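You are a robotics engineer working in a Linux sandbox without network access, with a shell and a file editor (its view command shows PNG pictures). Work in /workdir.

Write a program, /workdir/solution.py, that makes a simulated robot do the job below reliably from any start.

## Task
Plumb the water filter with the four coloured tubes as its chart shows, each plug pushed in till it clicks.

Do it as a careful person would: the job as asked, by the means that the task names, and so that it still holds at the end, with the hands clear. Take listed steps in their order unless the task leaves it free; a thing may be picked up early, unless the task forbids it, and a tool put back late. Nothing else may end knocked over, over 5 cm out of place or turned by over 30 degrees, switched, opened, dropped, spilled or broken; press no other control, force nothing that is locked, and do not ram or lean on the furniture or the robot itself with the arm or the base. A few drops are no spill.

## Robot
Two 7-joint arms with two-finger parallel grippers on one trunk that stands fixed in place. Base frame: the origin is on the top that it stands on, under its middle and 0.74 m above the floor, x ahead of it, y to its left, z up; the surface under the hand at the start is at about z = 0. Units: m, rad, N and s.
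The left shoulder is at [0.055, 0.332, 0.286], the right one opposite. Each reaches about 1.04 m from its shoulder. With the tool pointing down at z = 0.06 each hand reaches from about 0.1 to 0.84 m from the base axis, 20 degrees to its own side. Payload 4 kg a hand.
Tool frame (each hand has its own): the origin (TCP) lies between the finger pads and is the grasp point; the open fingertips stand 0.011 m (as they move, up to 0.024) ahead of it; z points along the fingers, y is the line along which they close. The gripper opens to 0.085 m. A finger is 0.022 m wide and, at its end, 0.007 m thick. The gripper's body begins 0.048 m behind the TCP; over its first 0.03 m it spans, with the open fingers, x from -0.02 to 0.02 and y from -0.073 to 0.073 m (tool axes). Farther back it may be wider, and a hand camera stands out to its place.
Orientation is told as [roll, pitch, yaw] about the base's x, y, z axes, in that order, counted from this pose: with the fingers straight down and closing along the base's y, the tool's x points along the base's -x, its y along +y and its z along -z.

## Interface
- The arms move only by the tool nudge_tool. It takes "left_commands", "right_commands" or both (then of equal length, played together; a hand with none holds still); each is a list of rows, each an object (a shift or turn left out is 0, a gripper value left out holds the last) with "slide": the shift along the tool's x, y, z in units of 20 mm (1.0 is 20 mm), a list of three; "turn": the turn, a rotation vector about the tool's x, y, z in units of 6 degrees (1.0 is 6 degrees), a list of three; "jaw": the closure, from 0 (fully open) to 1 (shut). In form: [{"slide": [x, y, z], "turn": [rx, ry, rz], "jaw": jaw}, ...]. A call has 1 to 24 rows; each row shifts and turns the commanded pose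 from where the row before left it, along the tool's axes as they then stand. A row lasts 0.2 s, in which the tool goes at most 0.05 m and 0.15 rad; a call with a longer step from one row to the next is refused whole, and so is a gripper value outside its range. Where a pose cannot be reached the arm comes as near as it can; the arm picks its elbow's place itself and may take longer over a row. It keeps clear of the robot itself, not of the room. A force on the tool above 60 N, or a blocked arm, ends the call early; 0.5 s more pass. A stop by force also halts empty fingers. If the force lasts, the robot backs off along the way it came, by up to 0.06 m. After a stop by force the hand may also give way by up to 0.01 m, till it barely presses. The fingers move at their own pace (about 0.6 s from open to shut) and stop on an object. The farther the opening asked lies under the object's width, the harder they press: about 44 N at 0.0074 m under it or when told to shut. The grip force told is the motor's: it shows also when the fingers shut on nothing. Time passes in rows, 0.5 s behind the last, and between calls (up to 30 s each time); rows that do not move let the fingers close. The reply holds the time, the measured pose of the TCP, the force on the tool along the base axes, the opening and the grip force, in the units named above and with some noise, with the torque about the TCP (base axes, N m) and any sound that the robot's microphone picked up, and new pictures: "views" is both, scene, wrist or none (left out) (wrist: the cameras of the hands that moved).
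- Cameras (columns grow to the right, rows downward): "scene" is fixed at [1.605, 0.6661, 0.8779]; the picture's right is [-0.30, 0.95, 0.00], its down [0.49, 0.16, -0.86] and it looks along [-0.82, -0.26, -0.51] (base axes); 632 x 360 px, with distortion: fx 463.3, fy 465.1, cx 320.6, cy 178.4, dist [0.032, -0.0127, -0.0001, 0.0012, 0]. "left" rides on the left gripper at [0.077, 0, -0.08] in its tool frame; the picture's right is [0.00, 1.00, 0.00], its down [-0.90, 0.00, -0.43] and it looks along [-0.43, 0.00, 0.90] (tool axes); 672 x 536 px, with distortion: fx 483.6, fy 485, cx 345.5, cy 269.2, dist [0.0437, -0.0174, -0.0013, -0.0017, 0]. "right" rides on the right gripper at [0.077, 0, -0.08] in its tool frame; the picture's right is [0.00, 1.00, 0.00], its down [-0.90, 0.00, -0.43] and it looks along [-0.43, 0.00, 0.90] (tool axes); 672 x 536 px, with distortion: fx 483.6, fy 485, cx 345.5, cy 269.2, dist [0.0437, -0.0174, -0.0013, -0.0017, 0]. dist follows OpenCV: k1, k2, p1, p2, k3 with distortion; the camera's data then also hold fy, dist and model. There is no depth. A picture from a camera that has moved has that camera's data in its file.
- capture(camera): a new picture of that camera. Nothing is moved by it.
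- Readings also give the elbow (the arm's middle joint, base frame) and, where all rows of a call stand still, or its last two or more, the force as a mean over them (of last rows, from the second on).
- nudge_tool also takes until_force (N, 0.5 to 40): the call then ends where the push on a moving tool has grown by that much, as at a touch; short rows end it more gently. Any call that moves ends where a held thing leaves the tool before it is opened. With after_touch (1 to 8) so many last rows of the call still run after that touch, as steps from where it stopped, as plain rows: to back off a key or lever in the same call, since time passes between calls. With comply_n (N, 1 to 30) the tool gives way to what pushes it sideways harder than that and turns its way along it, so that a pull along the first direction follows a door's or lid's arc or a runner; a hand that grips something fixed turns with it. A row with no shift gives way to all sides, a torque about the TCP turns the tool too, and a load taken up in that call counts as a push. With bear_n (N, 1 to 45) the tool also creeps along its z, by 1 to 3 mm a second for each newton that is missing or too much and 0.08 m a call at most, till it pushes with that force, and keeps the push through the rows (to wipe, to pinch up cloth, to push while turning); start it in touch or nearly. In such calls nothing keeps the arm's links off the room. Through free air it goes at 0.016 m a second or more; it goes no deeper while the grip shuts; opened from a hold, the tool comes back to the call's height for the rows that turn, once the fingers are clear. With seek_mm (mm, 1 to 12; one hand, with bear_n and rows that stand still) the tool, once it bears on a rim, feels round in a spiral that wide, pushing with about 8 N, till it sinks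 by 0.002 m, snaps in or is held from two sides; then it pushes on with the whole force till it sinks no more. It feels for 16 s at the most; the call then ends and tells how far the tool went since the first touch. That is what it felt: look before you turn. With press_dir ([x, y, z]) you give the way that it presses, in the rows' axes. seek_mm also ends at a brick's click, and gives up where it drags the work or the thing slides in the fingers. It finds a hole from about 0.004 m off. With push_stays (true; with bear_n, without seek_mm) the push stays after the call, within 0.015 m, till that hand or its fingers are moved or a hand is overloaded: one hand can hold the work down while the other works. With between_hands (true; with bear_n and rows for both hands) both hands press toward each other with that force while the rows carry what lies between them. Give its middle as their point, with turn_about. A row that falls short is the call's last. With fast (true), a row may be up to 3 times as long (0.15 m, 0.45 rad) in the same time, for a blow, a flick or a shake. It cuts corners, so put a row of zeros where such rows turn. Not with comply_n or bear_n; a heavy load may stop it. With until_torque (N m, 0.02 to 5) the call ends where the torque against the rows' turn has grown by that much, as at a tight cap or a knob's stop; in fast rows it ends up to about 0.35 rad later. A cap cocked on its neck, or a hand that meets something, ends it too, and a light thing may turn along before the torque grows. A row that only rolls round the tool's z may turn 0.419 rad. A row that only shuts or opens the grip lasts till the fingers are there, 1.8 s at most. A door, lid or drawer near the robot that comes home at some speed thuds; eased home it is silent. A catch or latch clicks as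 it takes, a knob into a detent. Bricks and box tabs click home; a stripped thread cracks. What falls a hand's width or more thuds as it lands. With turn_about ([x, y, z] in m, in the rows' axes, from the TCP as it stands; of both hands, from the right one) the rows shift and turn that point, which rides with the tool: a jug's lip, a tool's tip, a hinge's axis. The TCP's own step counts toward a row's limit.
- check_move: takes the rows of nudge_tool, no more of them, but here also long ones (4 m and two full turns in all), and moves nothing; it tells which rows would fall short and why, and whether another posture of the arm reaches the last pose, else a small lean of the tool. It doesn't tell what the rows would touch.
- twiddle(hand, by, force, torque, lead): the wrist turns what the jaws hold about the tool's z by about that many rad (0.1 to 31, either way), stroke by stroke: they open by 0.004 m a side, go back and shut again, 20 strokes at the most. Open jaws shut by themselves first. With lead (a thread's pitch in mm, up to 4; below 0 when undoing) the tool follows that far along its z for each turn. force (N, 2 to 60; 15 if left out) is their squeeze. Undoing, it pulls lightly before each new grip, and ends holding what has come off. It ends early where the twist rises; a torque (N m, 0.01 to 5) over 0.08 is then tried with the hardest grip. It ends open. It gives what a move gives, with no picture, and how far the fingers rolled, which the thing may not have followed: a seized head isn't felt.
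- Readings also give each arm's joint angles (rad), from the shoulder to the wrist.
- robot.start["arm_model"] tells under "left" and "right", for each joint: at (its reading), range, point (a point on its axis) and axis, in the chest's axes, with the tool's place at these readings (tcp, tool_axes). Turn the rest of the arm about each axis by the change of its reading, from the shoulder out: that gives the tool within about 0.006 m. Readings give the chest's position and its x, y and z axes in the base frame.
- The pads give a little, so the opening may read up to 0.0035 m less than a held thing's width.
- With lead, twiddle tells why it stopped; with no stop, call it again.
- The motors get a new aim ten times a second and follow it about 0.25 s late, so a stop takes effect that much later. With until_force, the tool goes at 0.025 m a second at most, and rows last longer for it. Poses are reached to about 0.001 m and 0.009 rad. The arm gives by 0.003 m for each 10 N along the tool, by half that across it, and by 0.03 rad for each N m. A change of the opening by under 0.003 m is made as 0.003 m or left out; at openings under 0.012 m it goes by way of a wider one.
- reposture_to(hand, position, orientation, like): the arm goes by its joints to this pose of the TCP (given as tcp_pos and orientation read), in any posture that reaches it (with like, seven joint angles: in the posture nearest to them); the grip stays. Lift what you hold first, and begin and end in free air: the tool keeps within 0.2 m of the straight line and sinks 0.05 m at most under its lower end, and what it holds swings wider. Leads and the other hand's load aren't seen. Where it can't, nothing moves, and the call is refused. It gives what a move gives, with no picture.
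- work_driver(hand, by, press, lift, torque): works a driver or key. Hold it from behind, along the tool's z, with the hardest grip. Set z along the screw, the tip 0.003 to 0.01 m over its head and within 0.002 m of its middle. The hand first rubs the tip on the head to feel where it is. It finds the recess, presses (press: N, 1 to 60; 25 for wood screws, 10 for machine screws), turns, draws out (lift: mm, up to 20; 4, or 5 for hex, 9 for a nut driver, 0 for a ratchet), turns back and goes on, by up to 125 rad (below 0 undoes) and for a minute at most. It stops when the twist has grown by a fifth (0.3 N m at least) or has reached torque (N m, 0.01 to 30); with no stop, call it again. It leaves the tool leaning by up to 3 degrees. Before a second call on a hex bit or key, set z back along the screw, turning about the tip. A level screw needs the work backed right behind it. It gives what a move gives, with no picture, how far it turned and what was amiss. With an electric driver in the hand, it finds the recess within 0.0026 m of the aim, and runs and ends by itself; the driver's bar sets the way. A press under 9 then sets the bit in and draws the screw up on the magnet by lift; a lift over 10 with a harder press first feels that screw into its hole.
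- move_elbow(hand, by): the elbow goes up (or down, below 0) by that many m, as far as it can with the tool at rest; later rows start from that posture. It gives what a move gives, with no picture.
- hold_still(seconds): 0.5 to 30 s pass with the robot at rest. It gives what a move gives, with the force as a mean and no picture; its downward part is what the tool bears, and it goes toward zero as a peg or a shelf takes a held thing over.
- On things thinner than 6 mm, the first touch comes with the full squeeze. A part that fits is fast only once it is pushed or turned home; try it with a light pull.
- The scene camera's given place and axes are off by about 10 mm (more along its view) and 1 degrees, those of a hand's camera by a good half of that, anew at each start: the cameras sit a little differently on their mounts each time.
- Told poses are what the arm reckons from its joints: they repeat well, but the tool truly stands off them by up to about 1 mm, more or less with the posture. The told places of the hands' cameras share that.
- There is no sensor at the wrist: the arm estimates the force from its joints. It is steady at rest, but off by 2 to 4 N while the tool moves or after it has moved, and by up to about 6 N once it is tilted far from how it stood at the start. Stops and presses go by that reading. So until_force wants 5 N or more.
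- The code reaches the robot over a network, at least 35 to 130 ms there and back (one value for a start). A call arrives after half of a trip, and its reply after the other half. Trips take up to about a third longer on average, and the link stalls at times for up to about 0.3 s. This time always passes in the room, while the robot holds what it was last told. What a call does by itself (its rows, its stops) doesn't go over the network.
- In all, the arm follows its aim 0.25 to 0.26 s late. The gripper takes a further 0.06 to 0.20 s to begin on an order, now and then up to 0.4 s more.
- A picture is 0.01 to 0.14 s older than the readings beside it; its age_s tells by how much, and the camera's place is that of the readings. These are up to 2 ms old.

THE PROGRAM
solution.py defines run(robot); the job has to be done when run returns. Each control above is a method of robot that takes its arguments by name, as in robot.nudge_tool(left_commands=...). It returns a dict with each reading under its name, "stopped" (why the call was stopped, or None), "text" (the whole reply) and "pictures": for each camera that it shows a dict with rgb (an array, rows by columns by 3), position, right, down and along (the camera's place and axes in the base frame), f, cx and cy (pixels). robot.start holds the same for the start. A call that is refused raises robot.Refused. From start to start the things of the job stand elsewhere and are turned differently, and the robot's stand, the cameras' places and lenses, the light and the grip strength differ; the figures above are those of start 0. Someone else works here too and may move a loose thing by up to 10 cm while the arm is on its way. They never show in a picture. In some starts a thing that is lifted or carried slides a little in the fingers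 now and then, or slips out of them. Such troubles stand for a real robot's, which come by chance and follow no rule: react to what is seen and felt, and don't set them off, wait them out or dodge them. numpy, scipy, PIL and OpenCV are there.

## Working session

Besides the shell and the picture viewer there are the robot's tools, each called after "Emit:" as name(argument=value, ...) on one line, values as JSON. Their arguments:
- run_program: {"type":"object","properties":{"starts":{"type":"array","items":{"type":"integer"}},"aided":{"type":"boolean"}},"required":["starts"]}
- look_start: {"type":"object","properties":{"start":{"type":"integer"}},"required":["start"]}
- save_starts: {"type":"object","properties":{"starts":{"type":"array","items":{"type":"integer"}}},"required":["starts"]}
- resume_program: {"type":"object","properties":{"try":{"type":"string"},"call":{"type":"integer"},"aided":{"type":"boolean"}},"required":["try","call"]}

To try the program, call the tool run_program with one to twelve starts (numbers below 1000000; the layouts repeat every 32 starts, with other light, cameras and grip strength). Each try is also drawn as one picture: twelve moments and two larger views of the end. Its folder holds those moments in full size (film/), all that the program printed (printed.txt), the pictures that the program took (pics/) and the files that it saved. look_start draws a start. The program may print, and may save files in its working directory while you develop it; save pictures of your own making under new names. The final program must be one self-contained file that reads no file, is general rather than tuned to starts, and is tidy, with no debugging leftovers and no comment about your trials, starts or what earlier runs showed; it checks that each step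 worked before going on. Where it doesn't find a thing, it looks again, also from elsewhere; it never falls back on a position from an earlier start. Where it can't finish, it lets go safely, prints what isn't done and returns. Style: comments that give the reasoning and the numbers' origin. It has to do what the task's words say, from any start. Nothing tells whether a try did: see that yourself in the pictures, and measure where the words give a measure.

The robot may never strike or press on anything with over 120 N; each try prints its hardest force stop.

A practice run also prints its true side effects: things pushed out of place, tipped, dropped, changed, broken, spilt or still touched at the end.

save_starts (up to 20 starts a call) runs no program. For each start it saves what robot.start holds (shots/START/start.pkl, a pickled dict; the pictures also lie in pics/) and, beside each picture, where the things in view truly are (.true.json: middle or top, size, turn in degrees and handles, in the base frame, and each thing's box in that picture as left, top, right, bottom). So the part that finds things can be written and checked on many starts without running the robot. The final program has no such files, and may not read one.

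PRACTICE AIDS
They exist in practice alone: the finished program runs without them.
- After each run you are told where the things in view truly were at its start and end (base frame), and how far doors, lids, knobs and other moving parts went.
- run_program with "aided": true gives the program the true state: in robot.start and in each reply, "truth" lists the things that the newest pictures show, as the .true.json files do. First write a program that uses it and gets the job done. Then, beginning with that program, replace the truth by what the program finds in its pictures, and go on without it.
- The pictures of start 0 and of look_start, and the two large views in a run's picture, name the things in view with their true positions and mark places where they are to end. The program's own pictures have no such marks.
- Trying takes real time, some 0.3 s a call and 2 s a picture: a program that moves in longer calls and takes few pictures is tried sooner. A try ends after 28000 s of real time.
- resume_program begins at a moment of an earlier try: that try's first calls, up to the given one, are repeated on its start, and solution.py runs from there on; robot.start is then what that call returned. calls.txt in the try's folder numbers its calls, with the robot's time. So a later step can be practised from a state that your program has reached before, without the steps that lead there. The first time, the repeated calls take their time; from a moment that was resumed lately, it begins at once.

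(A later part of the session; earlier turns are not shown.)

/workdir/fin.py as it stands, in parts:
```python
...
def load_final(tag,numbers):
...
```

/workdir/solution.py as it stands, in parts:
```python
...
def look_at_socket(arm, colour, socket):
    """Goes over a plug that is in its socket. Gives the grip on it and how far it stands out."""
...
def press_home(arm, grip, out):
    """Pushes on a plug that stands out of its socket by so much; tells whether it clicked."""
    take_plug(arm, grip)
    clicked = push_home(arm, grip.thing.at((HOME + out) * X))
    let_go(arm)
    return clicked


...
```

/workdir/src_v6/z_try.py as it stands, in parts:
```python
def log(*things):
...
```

View /workdir/v/a.png

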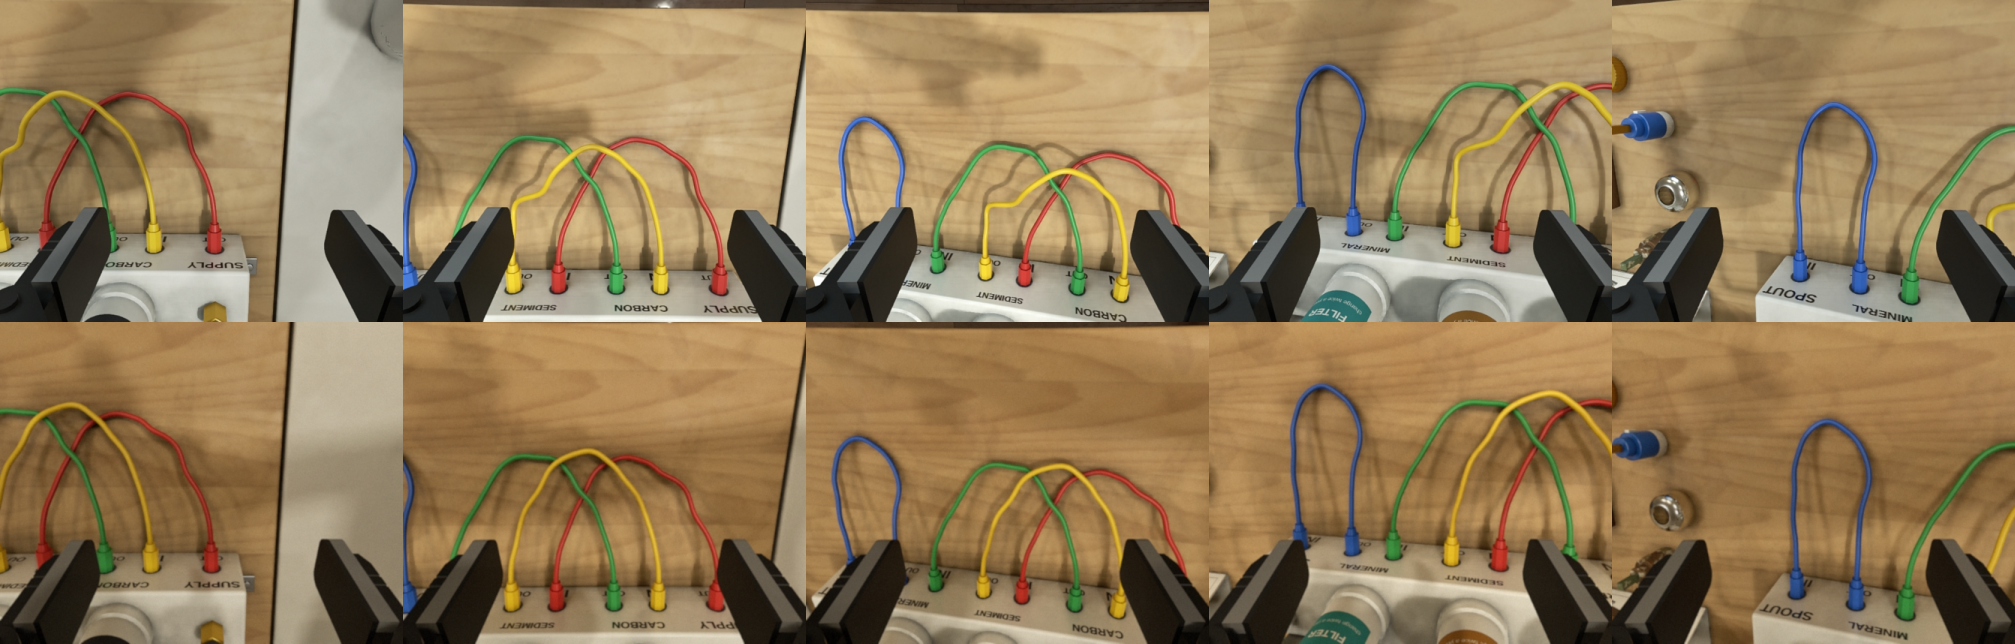

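Emit:
run_program(starts=[376,377,378,379,380,381,382,383,408,414,401,409])

```text
start 376: the program ran to its end; ended at 780 s after 469 calls; force stops 0; side effects: none; picture: runs/062_start376/film.png
truly, at the start (base frame, m): red tube middle [0.669, 0.272, 0.006]; red tube plug middle [0.581, 0.347, 0.008], turned 30.0 degrees; red tube plug middle [0.631, 0.384, 0.008], turned 37.0 degrees; yellow tube middle [0.461, 0.154, 0.004]; yellow tube plug middle [0.384, 0.246, 0.008], turned 20.0 degrees; yellow tube plug middle [0.459, 0.274, 0.008], turned 20.0 degrees; green tube middle [0.829, 0.543, 0.004]; green tube plug middle [0.709, 0.548, 0.008], turned 68.0 degrees; green tube plug middle [0.739, 0.622, 0.008], turned 68.0 degrees; blue tube middle [0.601, 0.323, 0.004]; blue tube plug middle [0.484, 0.335, 0.008], turned 62.0 degrees; blue tube plug middle [0.517, 0.409, 0.008], turned 64.0 degrees
truly, at the end (base frame, m): red tube middle [0.515, 0.307, 0.027]; red tube plug middle [0.508, 0.448, 0.04], turned -136.0 degrees; red tube plug middle [0.374, 0.314, 0.04], turned -135.0 degrees; yellow tube middle [0.559, 0.348, 0.026]; yellow tube plug middle [0.423, 0.363, 0.04], turned 45.0 degrees; yellow tube plug middle [0.545, 0.484, 0.04], turned 44.0 degrees; green tube middle [0.595, 0.387, 0.028]; green tube plug middle [0.46, 0.4, 0.04], turned 45.0 degrees; green tube plug middle [0.593, 0.533, 0.04], turned 44.0 degrees; blue tube middle [0.733, 0.515, 0.023]; blue tube plug middle [0.63, 0.569, 0.04], turned 44.0 degrees; blue tube plug middle [0.679, 0.617, 0.04], turned 44.0 degrees
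All eight plugs have clicked and are home.

start 377: the program ran to its end; ended at 1425 s after 884 calls; force stops 0; side effects: none; picture: runs/062_start377/film.png
truly, at the start (base frame, m): red tube middle [0.436, -0.609, 0.006]; red tube plug middle [0.503, -0.529, 0.01], turned 153.0 degrees; red tube plug middle [0.535, -0.561, 0.008], turned 104.0 degrees; yellow tube middle [0.272, -0.442, 0.004]; yellow tube plug middle [0.318, -0.333, 0.008], turned -42.0 degrees; yellow tube plug middle [0.377, -0.385, 0.008], turned -43.0 degrees; green tube middle [0.544, -0.689, 0.004]; green tube plug middle [0.641, -0.618, 0.008], turned -73.0 degrees; green tube plug middle [0.664, -0.695, 0.008], turned -73.0 degrees; blue tube middle [0.366, -0.497, 0.004]; blue tube plug middle [0.446, -0.404, 0.008], turned -58.0 degrees; blue tube plug middle [0.48, -0.476, 0.008], turned -59.0 degrees
truly, at the end (base frame, m): red tube middle [0.377, -0.446, 0.033]; red tube plug middle [0.519, -0.437, 0.04], turned 135.0 degrees; red tube plug middle [0.384, -0.304, 0.04], turned 135.0 degrees; yellow tube middle [0.42, -0.488, 0.023]; yellow tube plug middle [0.434, -0.353, 0.04], turned -44.0 degrees; yellow tube plug middle [0.555, -0.474, 0.04], turned -45.0 degrees; green tube middle [0.462, -0.531, 0.025]; green tube plug middle [0.47, -0.39, 0.04], turned -45.0 degrees; green tube plug middle [0.602, -0.523, 0.04], turned -46.0 degrees; blue tube middle [0.586, -0.662, 0.023]; blue tube plug middle [0.64, -0.559, 0.04], turned -46.0 degrees; blue tube plug middle [0.688, -0.608, 0.04], turned -46.0 degrees
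All eight plugs have clicked and are home.

start 378: the program ran to its end; ended at 612 s after 380 calls; force stops 0; side effects: none; picture: runs/062_start378/film.png
truly, at the start (base frame, m): red tube middle [0.432, -0.719, 0.004]; red tube plug middle [0.449, -0.6, 0.008], turned -28.0 degrees; red tube plug middle [0.52, -0.637, 0.008], turned -28.0 degrees; yellow tube middle [0.228, -0.522, 0.004]; yellow tube plug middle [0.258, -0.406, 0.008], turned -34.0 degrees; yellow tube plug middle [0.324, -0.452, 0.008], turned -34.0 degrees; green tube middle [0.602, -0.782, 0.004]; green tube plug middle [0.617, -0.663, 0.008], turned -27.0 degrees; green tube plug middle [0.689, -0.699, 0.008], turned -27.0 degrees; blue tube middle [0.34, -0.563, 0.004]; blue tube plug middle [0.389, -0.454, 0.008], turned -44.0 degrees; blue tube plug middle [0.447, -0.51, 0.008], turned -44.0 degrees
truly, at the end (base frame, m): red tube middle [0.343, -0.479, 0.023]; red tube plug middle [0.35, -0.339, 0.04], turned -45.0 degrees; red tube plug middle [0.483, -0.473, 0.04], turned -45.0 degrees; yellow tube middle [0.384, -0.524, 0.025]; yellow tube plug middle [0.398, -0.388, 0.04], turned -45.0 degrees; yellow tube plug middle [0.52, -0.509, 0.04], turned -45.0 degrees; green tube middle [0.427, -0.566, 0.027]; green tube plug middle [0.435, -0.425, 0.04], turned -45.0 degrees; green tube plug middle [0.568, -0.558, 0.04], turned -45.0 degrees; blue tube middle [0.552, -0.698, 0.023]; blue tube plug middle [0.605, -0.594, 0.04], turned -45.0 degrees; blue tube plug middle [0.654, -0.643, 0.04], turned -45.0 degrees
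All eight plugs have clicked and are home.

start 379: the program ran to its end; ended at 724 s after 433 calls; force stops 0; side effects: none; picture: runs/062_start379/film.png
truly, at the start (base frame, m): red tube middle [0.721, 0.398, 0.004]; red tube plug middle [0.61, 0.442, 0.008], turned 49.0 degrees; red tube plug middle [0.663, 0.502, 0.008], turned 49.0 degrees; yellow tube middle [0.65, 0.219, 0.005]; yellow tube plug middle [0.528, 0.245, 0.008], turned 57.0 degrees; yellow tube plug middle [0.594, 0.331, 0.008], turned 46.0 degrees; green tube middle [0.775, 0.49, 0.004]; green tube plug middle [0.669, 0.545, 0.008], turned 43.0 degrees; green tube plug middle [0.727, 0.6, 0.008], turned 43.0 degrees; blue tube middle [0.603, 0.329, 0.004]; blue tube plug middle [0.486, 0.353, 0.008], turned 58.0 degrees; blue tube plug middle [0.527, 0.422, 0.008], turned 59.0 degrees
truly, at the end (base frame, m): red tube middle [0.515, 0.307, 0.022]; red tube plug middle [0.375, 0.314, 0.04], turned 46.0 degrees; red tube plug middle [0.508, 0.448, 0.04], turned 44.0 degrees; yellow tube middle [0.558, 0.348, 0.023]; yellow tube plug middle [0.423, 0.363, 0.04], turned 45.0 degrees; yellow tube plug middle [0.545, 0.485, 0.04], turned 44.0 degrees; green tube middle [0.6, 0.392, 0.026]; green tube plug middle [0.46, 0.4, 0.04], turned 45.0 degrees; blue tube middle [0.733, 0.516, 0.023]
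All eight plugs have clicked and are home.

start 380: the program ran to its end; ended at 689 s after 411 calls; force stops 0; side effects: none; picture: runs/062_start380/film.png
truly, at the start (base frame, m): red tube middle [0.755, 0.437, 0.004]; red tube plug middle [0.635, 0.423, 0.008], turned 78.0 degrees; red tube plug middle [0.653, 0.492, 0.008], turned 83.0 degrees; yellow tube middle [0.549, 0.253, 0.004]; yellow tube plug middle [0.429, 0.239, 0.008], turned 78.0 degrees; yellow tube plug middle [0.449, 0.315, 0.008], turned 79.0 degrees; green tube middle [0.847, 0.559, 0.007]; green tube plug middle [0.745, 0.609, 0.008], turned -104.0 degrees; green tube plug middle [0.771, 0.628, 0.01], turned -146.0 degrees; blue tube middle [0.667, 0.274, 0.006]; blue tube plug middle [0.564, 0.321, 0.008], turned 44.0 degrees; blue tube plug middle [0.6, 0.376, 0.008], turned 50.0 degrees
truly, at the end (base frame, m): red tube middle [0.514, 0.307, 0.022]; red tube plug middle [0.375, 0.314, 0.04], turned 45.0 degrees; red tube plug middle [0.508, 0.448, 0.04], turned 45.0 degrees; yellow tube middle [0.559, 0.349, 0.024]; yellow tube plug middle [0.423, 0.363, 0.04], turned 45.0 degrees; yellow tube plug middle [0.545, 0.485, 0.04], turned 44.0 degrees; green tube middle [0.6, 0.391, 0.026]; green tube plug middle [0.46, 0.4, 0.04], turned 45.0 degrees; green tube plug middle [0.593, 0.533, 0.04], turned 44.0 degrees; blue tube middle [0.733, 0.516, 0.023]; blue tube plug middle [0.63, 0.569, 0.04], turned 45.0 degrees; blue tube plug middle [0.678, 0.618, 0.04], turned 45.0 degrees
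All eight plugs have clicked and are home.

start 381: the program ran to its end; ended at 727 s after 454 calls; force stops 0; side effects: none; picture: runs/062_start381/film.png
truly, at the start (base frame, m): red tube middle [0.401, -0.67, 0.004]; red tube plug middle [0.461, -0.567, 0.008], turned -50.0 degrees; red tube plug middle [0.513, -0.628, 0.008], turned -49.0 degrees; yellow tube middle [0.256, -0.463, 0.004]; yellow tube plug middle [0.299, -0.352, 0.008], turned -41.0 degrees; yellow tube plug middle [0.36, -0.404, 0.008], turned -40.0 degrees; green tube middle [0.519, -0.785, 0.004]; green tube plug middle [0.555, -0.67, 0.008], turned -37.0 degrees; green tube plug middle [0.619, -0.718, 0.008], turned -37.0 degrees; blue tube middle [0.306, -0.563, 0.004]; blue tube plug middle [0.375, -0.465, 0.008], turned -55.0 degrees; blue tube plug middle [0.421, -0.53, 0.008], turned -55.0 degrees
truly, at the end (base frame, m): red tube middle [0.343, -0.479, 0.022]; red tube plug middle [0.35, -0.339, 0.04], turned -45.0 degrees; red tube plug middle [0.483, -0.473, 0.04], turned -45.0 degrees; yellow tube middle [0.384, -0.524, 0.023]; yellow tube plug middle [0.399, -0.388, 0.04], turned -45.0 degrees; yellow tube plug middle [0.52, -0.509, 0.04], turned -45.0 degrees; green tube middle [0.427, -0.566, 0.026]; green tube plug middle [0.435, -0.425, 0.04], turned -45.0 degrees; green tube plug middle [0.568, -0.558, 0.04], turned -45.0 degrees; blue tube middle [0.551, -0.698, 0.023]; blue tube plug middle [0.605, -0.594, 0.04], turned -45.0 degrees; blue tube plug middle [0.654, -0.643, 0.04], turned -45.0 degrees
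All eight plugs have clicked and are home.

start 382: the program ran to its end; ended at 854 s after 500 calls; force stops 0; side effects: none; picture: runs/062_start382/film.png
truly, at the start (base frame, m): red tube middle [0.724, 0.439, 0.004]; red tube plug middle [0.606, 0.423, 0.008], turned 78.0 degrees; red tube plug middle [0.623, 0.501, 0.008], turned 78.0 degrees; yellow tube middle [0.505, 0.133, 0.004]; yellow tube plug middle [0.428, 0.225, 0.008], turned 20.0 degrees; yellow tube plug middle [0.503, 0.252, 0.008], turned 20.0 degrees; green tube middle [0.825, 0.572, 0.004]; green tube plug middle [0.707, 0.554, 0.008], turned 80.0 degrees; green tube plug middle [0.722, 0.632, 0.008], turned 80.0 degrees; blue tube middle [0.588, 0.331, 0.004]; blue tube plug middle [0.469, 0.346, 0.008], turned 63.0 degrees; blue tube plug middle [0.505, 0.417, 0.008], turned 63.0 degrees
truly, at the end (base frame, m): red tube middle [0.515, 0.308, 0.022]; red tube plug middle [0.374, 0.314, 0.04], turned 45.0 degrees; red tube plug middle [0.508, 0.448, 0.04], turned 45.0 degrees; yellow tube middle [0.559, 0.349, 0.024]; yellow tube plug middle [0.423, 0.363, 0.04], turned 45.0 degrees; yellow tube plug middle [0.545, 0.485, 0.04], turned 45.0 degrees; green tube middle [0.6, 0.391, 0.027]; green tube plug middle [0.46, 0.4, 0.04], turned 45.0 degrees; green tube plug middle [0.593, 0.533, 0.04], turned 45.0 degrees; blue tube middle [0.733, 0.516, 0.023]; blue tube plug middle [0.63, 0.569, 0.04], turned 45.0 degrees; blue tube plug middle [0.678, 0.618, 0.04], turned 45.0 degrees
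All eight plugs have clicked and are home.

start 383: the program ran to its end; ended at 681 s after 397 calls; force stops 0; side effects: none; picture: runs/062_start383/film.png
truly, at the start (base frame, m): red tube middle [0.701, 0.425, 0.004]; red tube plug middle [0.582, 0.437, 0.008], turned 65.0 degrees; red tube plug middle [0.617, 0.51, 0.008], turned 65.0 degrees; yellow tube middle [0.557, 0.194, 0.005]; yellow tube plug middle [0.484, 0.29, 0.008], turned 17.0 degrees; yellow tube plug middle [0.574, 0.316, 0.008], turned 11.0 degrees; green tube middle [0.871, 0.491, 0.004]; green tube plug middle [0.754, 0.466, 0.008], turned 83.0 degrees; green tube plug middle [0.764, 0.545, 0.008], turned 83.0 degrees; blue tube middle [0.587, 0.303, 0.004]; blue tube plug middle [0.483, 0.362, 0.008], turned 41.0 degrees; blue tube plug middle [0.543, 0.415, 0.008], turned 41.0 degrees
truly, at the end (base frame, m): red tube middle [0.515, 0.307, 0.025]; red tube plug middle [0.375, 0.314, 0.04], turned 46.0 degrees; red tube plug middle [0.508, 0.448, 0.04], turned 44.0 degrees; yellow tube middle [0.558, 0.349, 0.022]; yellow tube plug middle [0.423, 0.363, 0.04], turned 45.0 degrees; yellow tube plug middle [0.545, 0.485, 0.04], turned 45.0 degrees; green tube middle [0.601, 0.392, 0.027]; green tube plug middle [0.46, 0.4, 0.04], turned 45.0 degrees; green tube plug middle [0.593, 0.533, 0.04], turned 45.0 degrees; blue tube middle [0.724, 0.508, 0.035]; blue tube plug middle [0.63, 0.569, 0.04], turned 45.0 degrees; blue tube plug middle [0.678, 0.618, 0.04], turned 44.0 degrees
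All eight plugs have clicked and are home.

start 408: the program ran to its end; ended at 856 s after 506 calls; force stops 0; side effects: none; picture: runs/062_start408/film.png
truly, at the start (base frame, m): red tube middle [0.669, 0.272, 0.006]; red tube plug middle [0.581, 0.347, 0.008], turned 30.0 degrees; red tube plug middle [0.631, 0.384, 0.008], turned 37.0 degrees; yellow tube middle [0.461, 0.154, 0.004]; yellow tube plug middle [0.384, 0.246, 0.008], turned 20.0 degrees; yellow tube plug middle [0.459, 0.274, 0.008], turned 20.0 degrees; green tube middle [0.829, 0.543, 0.004]; green tube plug middle [0.709, 0.548, 0.008], turned 68.0 degrees; green tube plug middle [0.739, 0.622, 0.008], turned 68.0 degrees; blue tube middle [0.601, 0.323, 0.004]; blue tube plug middle [0.484, 0.335, 0.008], turned 62.0 degrees; blue tube plug middle [0.517, 0.409, 0.008], turned 64.0 degrees
truly, at the end (base frame, m): red tube middle [0.516, 0.308, 0.028]; red tube plug middle [0.508, 0.448, 0.04], turned -136.0 degrees; red tube plug middle [0.375, 0.314, 0.04], turned -134.0 degrees; yellow tube middle [0.558, 0.349, 0.022]; yellow tube plug middle [0.423, 0.363, 0.04], turned 45.0 degrees; yellow tube plug middle [0.545, 0.485, 0.04], turned 45.0 degrees; green tube middle [0.601, 0.392, 0.029]; green tube plug middle [0.46, 0.4, 0.04], turned 45.0 degrees; green tube plug middle [0.593, 0.533, 0.04], turned 45.0 degrees; blue tube middle [0.733, 0.516, 0.023]; blue tube plug middle [0.63, 0.569, 0.04], turned 44.0 degrees; blue tube plug middle [0.678, 0.618, 0.04], turned 44.0 degrees
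All eight plugs have clicked and are home.

start 414: the program ran to its end; ended at 872 s after 508 calls; force stops 0; side effects: none; picture: runs/062_start414/film.png
truly, at the start (base frame, m): red tube middle [0.724, 0.439, 0.004]; red tube plug middle [0.606, 0.423, 0.008], turned 78.0 degrees; red tube plug middle [0.623, 0.501, 0.008], turned 78.0 degrees; yellow tube middle [0.505, 0.133, 0.004]; yellow tube plug middle [0.428, 0.225, 0.008], turned 20.0 degrees; yellow tube plug middle [0.503, 0.252, 0.008], turned 20.0 degrees; green tube middle [0.825, 0.572, 0.004]; green tube plug middle [0.707, 0.554, 0.008], turned 80.0 degrees; green tube plug middle [0.722, 0.632, 0.008], turned 80.0 degrees; blue tube middle [0.588, 0.331, 0.004]; blue tube plug middle [0.469, 0.346, 0.008], turned 63.0 degrees; blue tube plug middle [0.505, 0.417, 0.008], turned 63.0 degrees
truly, at the end (base frame, m): red tube middle [0.516, 0.307, 0.026]; red tube plug middle [0.375, 0.315, 0.04], turned 46.0 degrees; red tube plug middle [0.508, 0.448, 0.04], turned 44.0 degrees; yellow tube middle [0.558, 0.348, 0.022]; yellow tube plug middle [0.423, 0.363, 0.04], turned 45.0 degrees; yellow tube plug middle [0.545, 0.484, 0.04], turned 44.0 degrees; green tube middle [0.6, 0.391, 0.028]; green tube plug middle [0.46, 0.4, 0.04], turned 45.0 degrees; green tube plug middle [0.593, 0.533, 0.04], turned 45.0 degrees; blue tube middle [0.726, 0.51, 0.028]; blue tube plug middle [0.63, 0.569, 0.04], turned 44.0 degrees; blue tube plug middle [0.679, 0.618, 0.04], turned 45.0 degrees
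All eight plugs have clicked and are home.

start 401: the program ran to its end; ended at 765 s after 462 calls; force stops 0; side effects: none; picture: runs/062_start401/film.png
truly, at the start (base frame, m): red tube middle [0.705, 0.375, 0.007]; red tube plug middle [0.704, 0.492, 0.008], turned -16.0 degrees; red tube plug middle [0.726, 0.477, 0.008], turned 11.0 degrees; yellow tube middle [0.58, 0.154, 0.004]; yellow tube plug middle [0.478, 0.215, 0.008], turned 40.0 degrees; yellow tube plug middle [0.539, 0.266, 0.008], turned 40.0 degrees; green tube middle [0.782, 0.452, 0.004]; green tube plug middle [0.715, 0.552, 0.008], turned 17.0 degrees; green tube plug middle [0.792, 0.57, 0.008], turned 13.0 degrees; blue tube middle [0.665, 0.378, 0.004]; blue tube plug middle [0.552, 0.413, 0.008], turned 52.0 degrees; blue tube plug middle [0.598, 0.48, 0.008], turned 52.0 degrees
truly, at the end (base frame, m): red tube middle [0.514, 0.307, 0.025]; red tube plug middle [0.374, 0.314, 0.04], turned 45.0 degrees; red tube plug middle [0.508, 0.448, 0.04], turned 45.0 degrees; yellow tube middle [0.558, 0.348, 0.024]; yellow tube plug middle [0.423, 0.363, 0.04], turned 45.0 degrees; yellow tube plug middle [0.545, 0.484, 0.04], turned 44.0 degrees; green tube middle [0.601, 0.393, 0.024]; green tube plug middle [0.46, 0.4, 0.04], turned 46.0 degrees; green tube plug middle [0.593, 0.533, 0.04], turned 44.0 degrees; blue tube middle [0.733, 0.516, 0.023]; blue tube plug middle [0.63, 0.57, 0.04], turned 45.0 degrees; blue tube plug middle [0.678, 0.618, 0.04], turned 45.0 degrees
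All eight plugs have clicked and are home.

start 409: the program ran to its end; ended at 752 s after 455 calls; force stops 0; side effects: none; picture: runs/062_start409/film.png
truly, at the start (base frame, m): red tube middle [0.436, -0.609, 0.006]; red tube plug middle [0.503, -0.529, 0.01], turned 153.0 degrees; red tube plug middle [0.535, -0.561, 0.008], turned 104.0 degrees; yellow tube middle [0.272, -0.442, 0.004]; yellow tube plug middle [0.318, -0.333, 0.008], turned -42.0 degrees; yellow tube plug middle [0.377, -0.385, 0.008], turned -43.0 degrees; green tube middle [0.544, -0.689, 0.004]; green tube plug middle [0.641, -0.618, 0.008], turned -73.0 degrees; green tube plug middle [0.664, -0.695, 0.008], turned -73.0 degrees; blue tube middle [0.366, -0.497, 0.004]; blue tube plug middle [0.446, -0.404, 0.008], turned -58.0 degrees; blue tube plug middle [0.48, -0.476, 0.008], turned -59.0 degrees
truly, at the end (base frame, m): red tube middle [0.378, -0.445, 0.029]; red tube plug middle [0.519, -0.437, 0.04], turned 135.0 degrees; red tube plug middle [0.385, -0.304, 0.04], turned 135.0 degrees; yellow tube middle [0.42, -0.488, 0.022]; yellow tube plug middle [0.434, -0.353, 0.04], turned -44.0 degrees; yellow tube plug middle [0.555, -0.474, 0.04], turned -45.0 degrees; green tube middle [0.462, -0.53, 0.03]; green tube plug middle [0.471, -0.389, 0.04], turned -45.0 degrees; green tube plug middle [0.603, -0.522, 0.04], turned -45.0 degrees; blue tube middle [0.587, -0.663, 0.023]; blue tube plug middle [0.64, -0.559, 0.04], turned -45.0 degrees; blue tube plug middle [0.689, -0.608, 0.04], turned -45.0 degrees
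All eight plugs have clicked and are home.
```

```bash
cd /workdir && python3 - <<'E'
import glob,cv2,numpy as np
rows=[]
for t in ('062_start379','062_start377'):
    fs=sorted(glob.glob(f'runs/{t}/pics/*.png'), key=lambda f:int(f.split('/')[-1].split('_')[0]))[-5:]
    print(fs)
    rows.append(np.hstack([cv2.resize(cv2.imread(f),None,fx=.6,fy=.6,interpolation=cv2.INTER_AREA) for f in fs]))
cv2.imwrite('v/a.png',np.vstack(rows))
E
head -30 runs/062_start377/calls.txt; cat runs/06[012]_*/calls.txt | sed 's/[0-9.-]\+//g' | cut -c1-100 | sort | uniq -c | sort -rn | head -20
```

```text
['runs/062_start379/pics/471_left.png', 'runs/062_start379/pics/473_left.png', 'runs/062_start379/pics/475_left.png', 'runs/062_start379/pics/477_left.png', 'runs/062_start379/pics/479_left.png']
['runs/062_start377/pics/933_right.png', 'runs/062_start377/pics/935_right.png', 'runs/062_start377/pics/937_right.png', 'runs/062_start377/pics/942_right.png', 'runs/062_start377/pics/944_right.png']
1 0.1 s capture
2 5.7 s reposture_to
3 7.1 s reposture_to
4 8.5 s reposture_to
5 9.9 s reposture_to
6 10.0 s capture
7 11.9 s nudge_tool
8 12.0 s capture
9 15.1 s nudge_tool
10 15.2 s capture
11 17.1 s nudge_tool
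12 17.2 s capture
13 19.0 s nudge_tool
14 19.1 s capture
15 20.9 s nudge_tool
16 21.1 s capture
17 22.9 s reposture_to
18 24.2 s reposture_to
19 27.4 s nudge_tool
20 27.5 s capture
21 29.5 s reposture_to
22 31.1 s reposture_to
23 32.7 s reposture_to
24 34.4 s reposture_to
25 34.5 s capture
26 36.3 s nudge_tool
27 36.4 s capture
28 38.1 s reposture_to
29 39.7 s reposture_to
30 41.4 s reposture_to
   9947   s nudge_tool
   3538   s capture
   2695   s reposture_to
```

View /workdir/v/a.png

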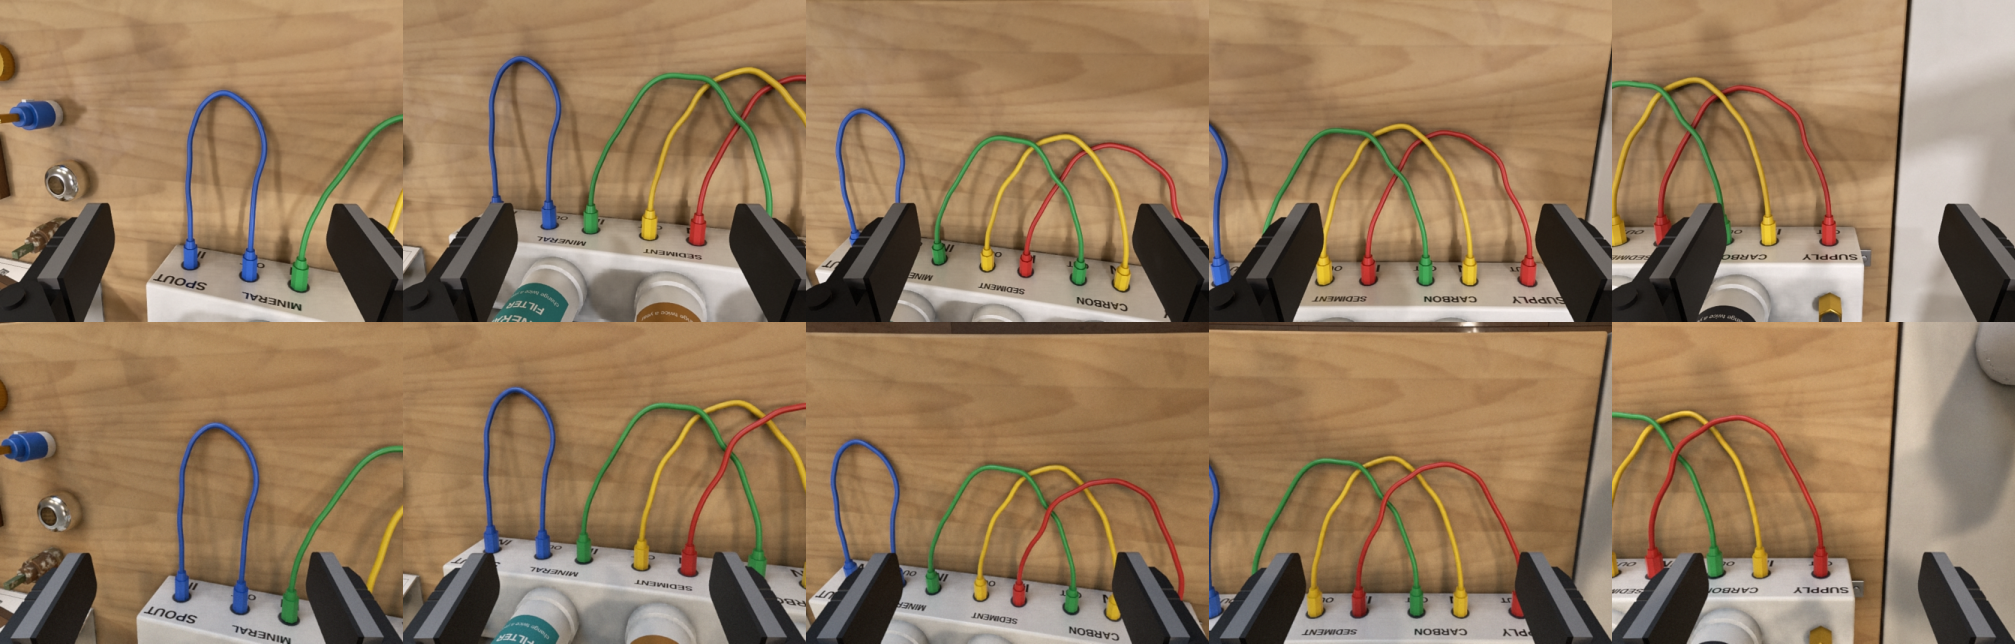

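```bash
cd /workdir && cat mkprobe.sh p_push.py; echo ----; cat p_end.py; echo ----; cat fin.py; tail -3 runs/062_start377/calls.txt; cat src/z_try.py
```

```text
#!/bin/bash
# mkprobe.sh RUN BODYFILE
cd /workdir; cal=$(grep "^CAL" runs/$1/log.txt | tail -1 | cut -d' ' -f2-10 | tr ' ' ',')
./build.sh z_try.py
cat >> solution.py <<F


def run(robot):
    spy()
    cal = np.array([$cal])
    arm = Arm(robot, "right" if cal[1] < 0 else "left")
    arm.mount = cal[3:]
    arm.set_frame(Frame(*cal[:3]))
    arm.wrist_middle = arm.joints[6]
    probe(arm)
F
cat $2 >> solution.py


def look_out(arm, colour, socket):
    plug = plug_at_socket(colour, socket, 0.003)
    roll = socket_roll(arm, Held(plug, Grip(plug).pose), socket)
    plug, out = stands_out(hover(arm, Grip(plug, roll=roll)), colour, socket)
    print("out %.2f" % (1000 * out))
    return plug, out, roll


def probe(arm):
    colour, socket = 0, 0
    plug, out, roll = look_out(arm, colour, socket)
    take_plug(arm, Grip(plug, roll=roll))
    print("clicked", push_home(arm, plug.at((HOME + out) * X)))
    let_go(arm)
    look_out(arm, colour, socket)
----


def probe(arm):
    arm.wrist_middle = arm.joints[6]
    home, clicked = set(range(1, 8)), set(range(1, 8))
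    plumb(arm, [0, 1, 2, 0, 1, 2, 3, 3], home, clicked)
    print(home, clicked)
    # as if two clicks had gone unheard
    home, clicked = set(range(8)) - {3, 6}, set(range(8)) - {3, 6}
    plumb(arm, [0, 1, 2, 0, 1, 2, 3, 3], home, clicked)
    print(home, clicked, arm.reading["clock"])
----
# views of a final-build run: load(TAG, fx, fy, yaw) -> list of (call, time, view, pose)
from rounds import *
import json
def load_final(tag,numbers):
    d=glob.glob('runs/*'+tag)[-1]
    pics=[p for p in sorted(glob.glob(d+'/pics/*.json'),key=lambda p:int(p.split('/')[-1].split('_')[0])) if '/000_' not in p]
    caps=[c for c in (l.split() for l in open(d+'/calls.txt')) if c[3]=='capture']
    items=[(int(c[0]),float(c[1]),p) for p,c in zip(pics,caps) if 'scene' not in p]
    def pic(p):
        j=json.load(open(p)); j={k:(np.array(v) if isinstance(v,list) else v) for k,v in j.items()}
        j['rgb']=np.array(Image.open(p[:-5]+'.png').convert('RGB')); return j
    def pose(j,frame):
        x=unit(-0.9*j['down']-0.43*j['along']); z=unit(-0.43*j['down']+0.9*j['along'])
        return frame.from_base(j['position']-0.077*x+0.08*z),frame.axes.T@np.c_[x,np.cross(z,x),z]
    frame,mount,sight=Frame(*numbers),np.zeros(6),[]
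    for n,t,p in items[:9]:
        j=pic(p); P_=pose(j,frame)
        if min(np.linalg.norm(P_[0]-f[0]) for f in FACE_VIEWS)>0.025: continue
        v=View(j,frame,mount); cover_fingers(v,P_,FULL_OPENING); rims=find_rims(v,0.006 if len(sight)>1 else 0.02,0.6)
        if len(rims)>1:
            pt=P_[0]+0.008*P_[1][:,2]; sight.append((j,rims,frame.to_base(pt),finger_column(v,pt))); frame,mount,miss=calibrate(sight,frame)
    def view(p):
        j=pic(p); v=View(j,frame,mount); v.pose=pose(j,frame); v.frame=frame
        cover_fingers(v,v.pose,FULL_OPENING if v.pose[0][2]>0.19 else 0.024); return v
    R=[]
    high=lambda p:pose({k:np.array(v) for k,v in json.load(open(p)).items()},frame)[0]
    for n,t,p in items[7:]:
        q=high(p)
        if q[2]>0.3: continue
        if q[2]>0.19:
            if not R or R[-1][2] or len(R[-1][1])==5: R.append([t,[],[]])
            R[-1][1].append(p)
        elif R: R[-1][2].append(p)
    return d,frame,R,view
876 1422.8 s capture
877 1424.4 s nudge_tool
878 1424.5 s capture


def log(*things):
    def show(t):
        if isinstance(t, Plug):
            return "<%s %.1f %.1f %.1f yaw %.1f pitch %.1f m%.2f>" % (COLOURS[t.colour][0], *(1000 * t.middle), np.degrees(t.yaw), np.degrees(np.arcsin(t.axes[2, 0])), t.match)
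        if isinstance(t, np.ndarray):
            return str((t.round(4) if np.abs(t).max() < 0.05 else t.round(2)).tolist())
        return str(t)[:160]
    with open("log.txt", "a") as f:
        f.write(" ".join(show(t) for t in things) + "\n")


def spy():
    import pickle
    note, look, play, reposture = Arm.call, Arm.look, Arm.play, Arm.reposture
    state = {"n": 0, "what": ""}

    def noting(arm, control, **k):
        out = note(arm, control, **k)
        reply = arm.reading
        state["n"] += 1
        p, A = arm.pose
        log("   .", state["n"], "t%.0f" % reply["clock"], state["what"], "p", (1000 * p).round(1).tolist(), "off", (1000 * (p - arm.aim[0])).round(1).tolist(),
            np.degrees(turn_vector(A @ arm.aim[1].T)).round(1).tolist(), "F", arm.force.round(1).tolist(), "w", arm.width, "q", arm.joints.round(2).tolist(), "room %.3f" % arm.room(arm.joints),
            *[l[:90] for l in reply["text"].splitlines() if l.startswith("heard")], ("STOP " + out[:100]) if out else "")
        return out

    def looking(arm):
        view = look(arm)
        state["n"] += 1
        log("   . %d LOOK" % state["n"])
        pickle.dump(({k: v for k, v in view.picture.items() if k != "rgb"}, arm.frame.numbers, arm.mount, arm.pose, arm.width), open("look%03d.pkl" % state["n"], "wb"))
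        return view

    def playing(arm, rows, **o):
        state["what"] = "rows%d%s" % (len(rows), ",".join(o))
        return play(arm, rows, **o)

    def reposturing(arm, *a):
        state["what"] = "repost"
        before = arm.joints
        reposture(arm, *a)
        if np.abs(arm.joints - a[0]).max() > 0.1 or np.abs(arm.joints - before).max() > 0.7:
            log("JUMP", before, a[0], arm.joints)
    Arm.call, Arm.look, Arm.play, Arm.reposture = noting, looking, playing, reposturing


real_run = run


def run(robot):
    import traceback
    spy()
    try:
        real_run(robot)
    except Exception as e:
        open("log.txt", "a").write(traceback.format_exc())
        print("CRASH", repr(e)[:100])
```

```bash
cd /workdir && python3 - <<'E'
from fin import *
import fin, inspect
src=inspect.getsource(fin.load_final).replace("return d,frame,R,view","return frame,mount")
exec(src)
f,m=load_final('062_start377',(0.54077,-0.44829,3.9283))
print(f.numbers,m)
open('runs/062_start377/log.txt','w').write("CAL "+" ".join("%.6f"%v for v in np.r_[f.numbers,m])+"\n")
E
cat > p_all.py <<'E'


def probe(arm):
    chart = [0, 1, 2, 0, 1, 2, 3, 3]
    for socket in (2, 5, 7, 0):
        grip, out = look_at_socket(arm, chart[socket], socket)
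        click = press_home(arm, grip, out)
        print(socket, "out %.2f" % (1000 * out), "clicked again:", click, "after %.2f" % (1000 * look_at_socket(arm, chart[socket], socket)[1]))
E
./mkprobe.sh 062_start377 p_all.py; tail -22 solution.py
```

```text
[ 0.542 -0.45   3.924] [ 0.002 -0.002 -0.002 -0.004  0.001 -0.004]
        real_run(robot)
    except Exception as e:
        open("log.txt", "a").write(traceback.format_exc())
        print("CRASH", repr(e)[:100])


def run(robot):
    spy()
    cal = np.array([0.541700,-0.450377,3.924279,0.002332,-0.001988,-0.002159,-0.003880,0.001327,-0.003901])
    arm = Arm(robot, "right" if cal[1] < 0 else "left")
    arm.mount = cal[3:]
    arm.set_frame(Frame(*cal[:3]))
    arm.wrist_middle = arm.joints[6]
    probe(arm)


def probe(arm):
    chart = [0, 1, 2, 0, 1, 2, 3, 3]
    for socket in (2, 5, 7, 0):
        grip, out = look_at_socket(arm, chart[socket], socket)
        click = press_home(arm, grip, out)
        print(socket, "out %.2f" % (1000 * out), "clicked again:", click, "after %.2f" % (1000 * look_at_socket(arm, chart[socket], socket)[1]))
```

Emit:
resume_program(try="062_start377", call=878)

```text
start 377: the program crashed; ended at 1528 s after 65 calls; force stops 0; side effects: none; picture: runs/063_start377/film.png
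truly, at the start (base frame, m): red tube middle [0.436, -0.609, 0.006]; red tube plug middle [0.503, -0.529, 0.01], turned 153.0 degrees; red tube plug middle [0.535, -0.561, 0.008], turned 104.0 degrees; yellow tube middle [0.272, -0.442, 0.004]; yellow tube plug middle [0.318, -0.333, 0.008], turned -42.0 degrees; yellow tube plug middle [0.377, -0.385, 0.008], turned -43.0 degrees; green tube middle [0.544, -0.689, 0.004]; green tube plug middle [0.641, -0.618, 0.008], turned -73.0 degrees; green tube plug middle [0.664, -0.695, 0.008], turned -73.0 degrees; blue tube middle [0.366, -0.497, 0.004]; blue tube plug middle [0.446, -0.404, 0.008], turned -58.0 degrees; blue tube plug middle [0.48, -0.476, 0.008], turned -59.0 degrees
truly, at the end (base frame, m): red tube middle [0.346, -0.631, 0.005]; red tube plug middle [0.459, -0.658, 0.009], turned 97.0 degrees; red tube plug middle [0.456, -0.585, 0.009], turned 94.0 degrees; yellow tube middle [0.419, -0.489, 0.024]; yellow tube plug middle [0.434, -0.353, 0.04], turned -44.0 degrees; yellow tube plug middle [0.555, -0.475, 0.04], turned -46.0 degrees; green tube middle [0.463, -0.531, 0.027]; green tube plug middle [0.47, -0.39, 0.04], turned -44.0 degrees; green tube plug middle [0.603, -0.522, 0.04], turned -46.0 degrees; blue tube middle [0.586, -0.662, 0.023]; blue tube plug middle [0.64, -0.559, 0.04], turned -46.0 degrees; blue tube plug middle [0.689, -0.608, 0.04], turned -45.0 degrees
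2 out 1.90 clicked again: False after 0.98
5 out 0.60 clicked again: False after 0.40
7 out 0.20 clicked again: False after -0.37
Traceback (most recent call last):
  File "solution.py", line 1823, in run
    probe(arm)
    ~~~~~^^^^^
  File "solution.py", line 1829, in probe
    grip, out = look_at_socket(arm, chart[socket], socket)
                ~~~~~~~~~~~~~~^^^^^^^^^^^^^^^^^^^^^^^^^^^^
  File "solution.py", line 1440, in look_at_socket
    raise Trouble("the plug is not in its socket")
<run_path>.Trouble: the plug is not in its socket
```

```bash
cd /workdir && rm -f runs/062_start377/log.txt && grep -n "QhullError" -A8 src/h_job.py
```

```text
275:        except (Trouble, ValueError, QhullError) as trouble:      # the last two: too few points for a fit or a hull
276-            log("TROUBLE", repr(trouble))
277-            troubles += 1
278-            if tube:
279-                tube.rounds += 1
280-                tube.setbacks += 1
281-            set_down(arm)
282-
283-
```

```bash
cd /workdir && python3 - <<'E'
p='src/h_job.py'
s=open(p).read()
s=s.replace('''            log("TROUBLE", repr(trouble))
''','''            log("TROUBLE", repr(trouble))
            print("Setback:", str(trouble).partition("\\n")[0])
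''')
open(p,'w').write(s)
E
cat > final.sh <<'E'
#!/bin/bash
cd /workdir; cat src/[a-y]_*.py | grep -vE '^\s*log\(' > solution.py
E
./final.sh; diff final_060.py solution.py; awk 'length>120' solution.py; python3 -c "import solution" && cp solution.py final_064.py && echo ok
```

```text
1703c1703,1704
<         except (Trouble, ValueError, QhullError):      # the last two: too few points for a fit or a hull
---
>         except (Trouble, ValueError, QhullError) as trouble:      # the last two: too few points for a fit or a hull
>             print("Setback:", str(trouble).partition("\n")[0])
ok
```

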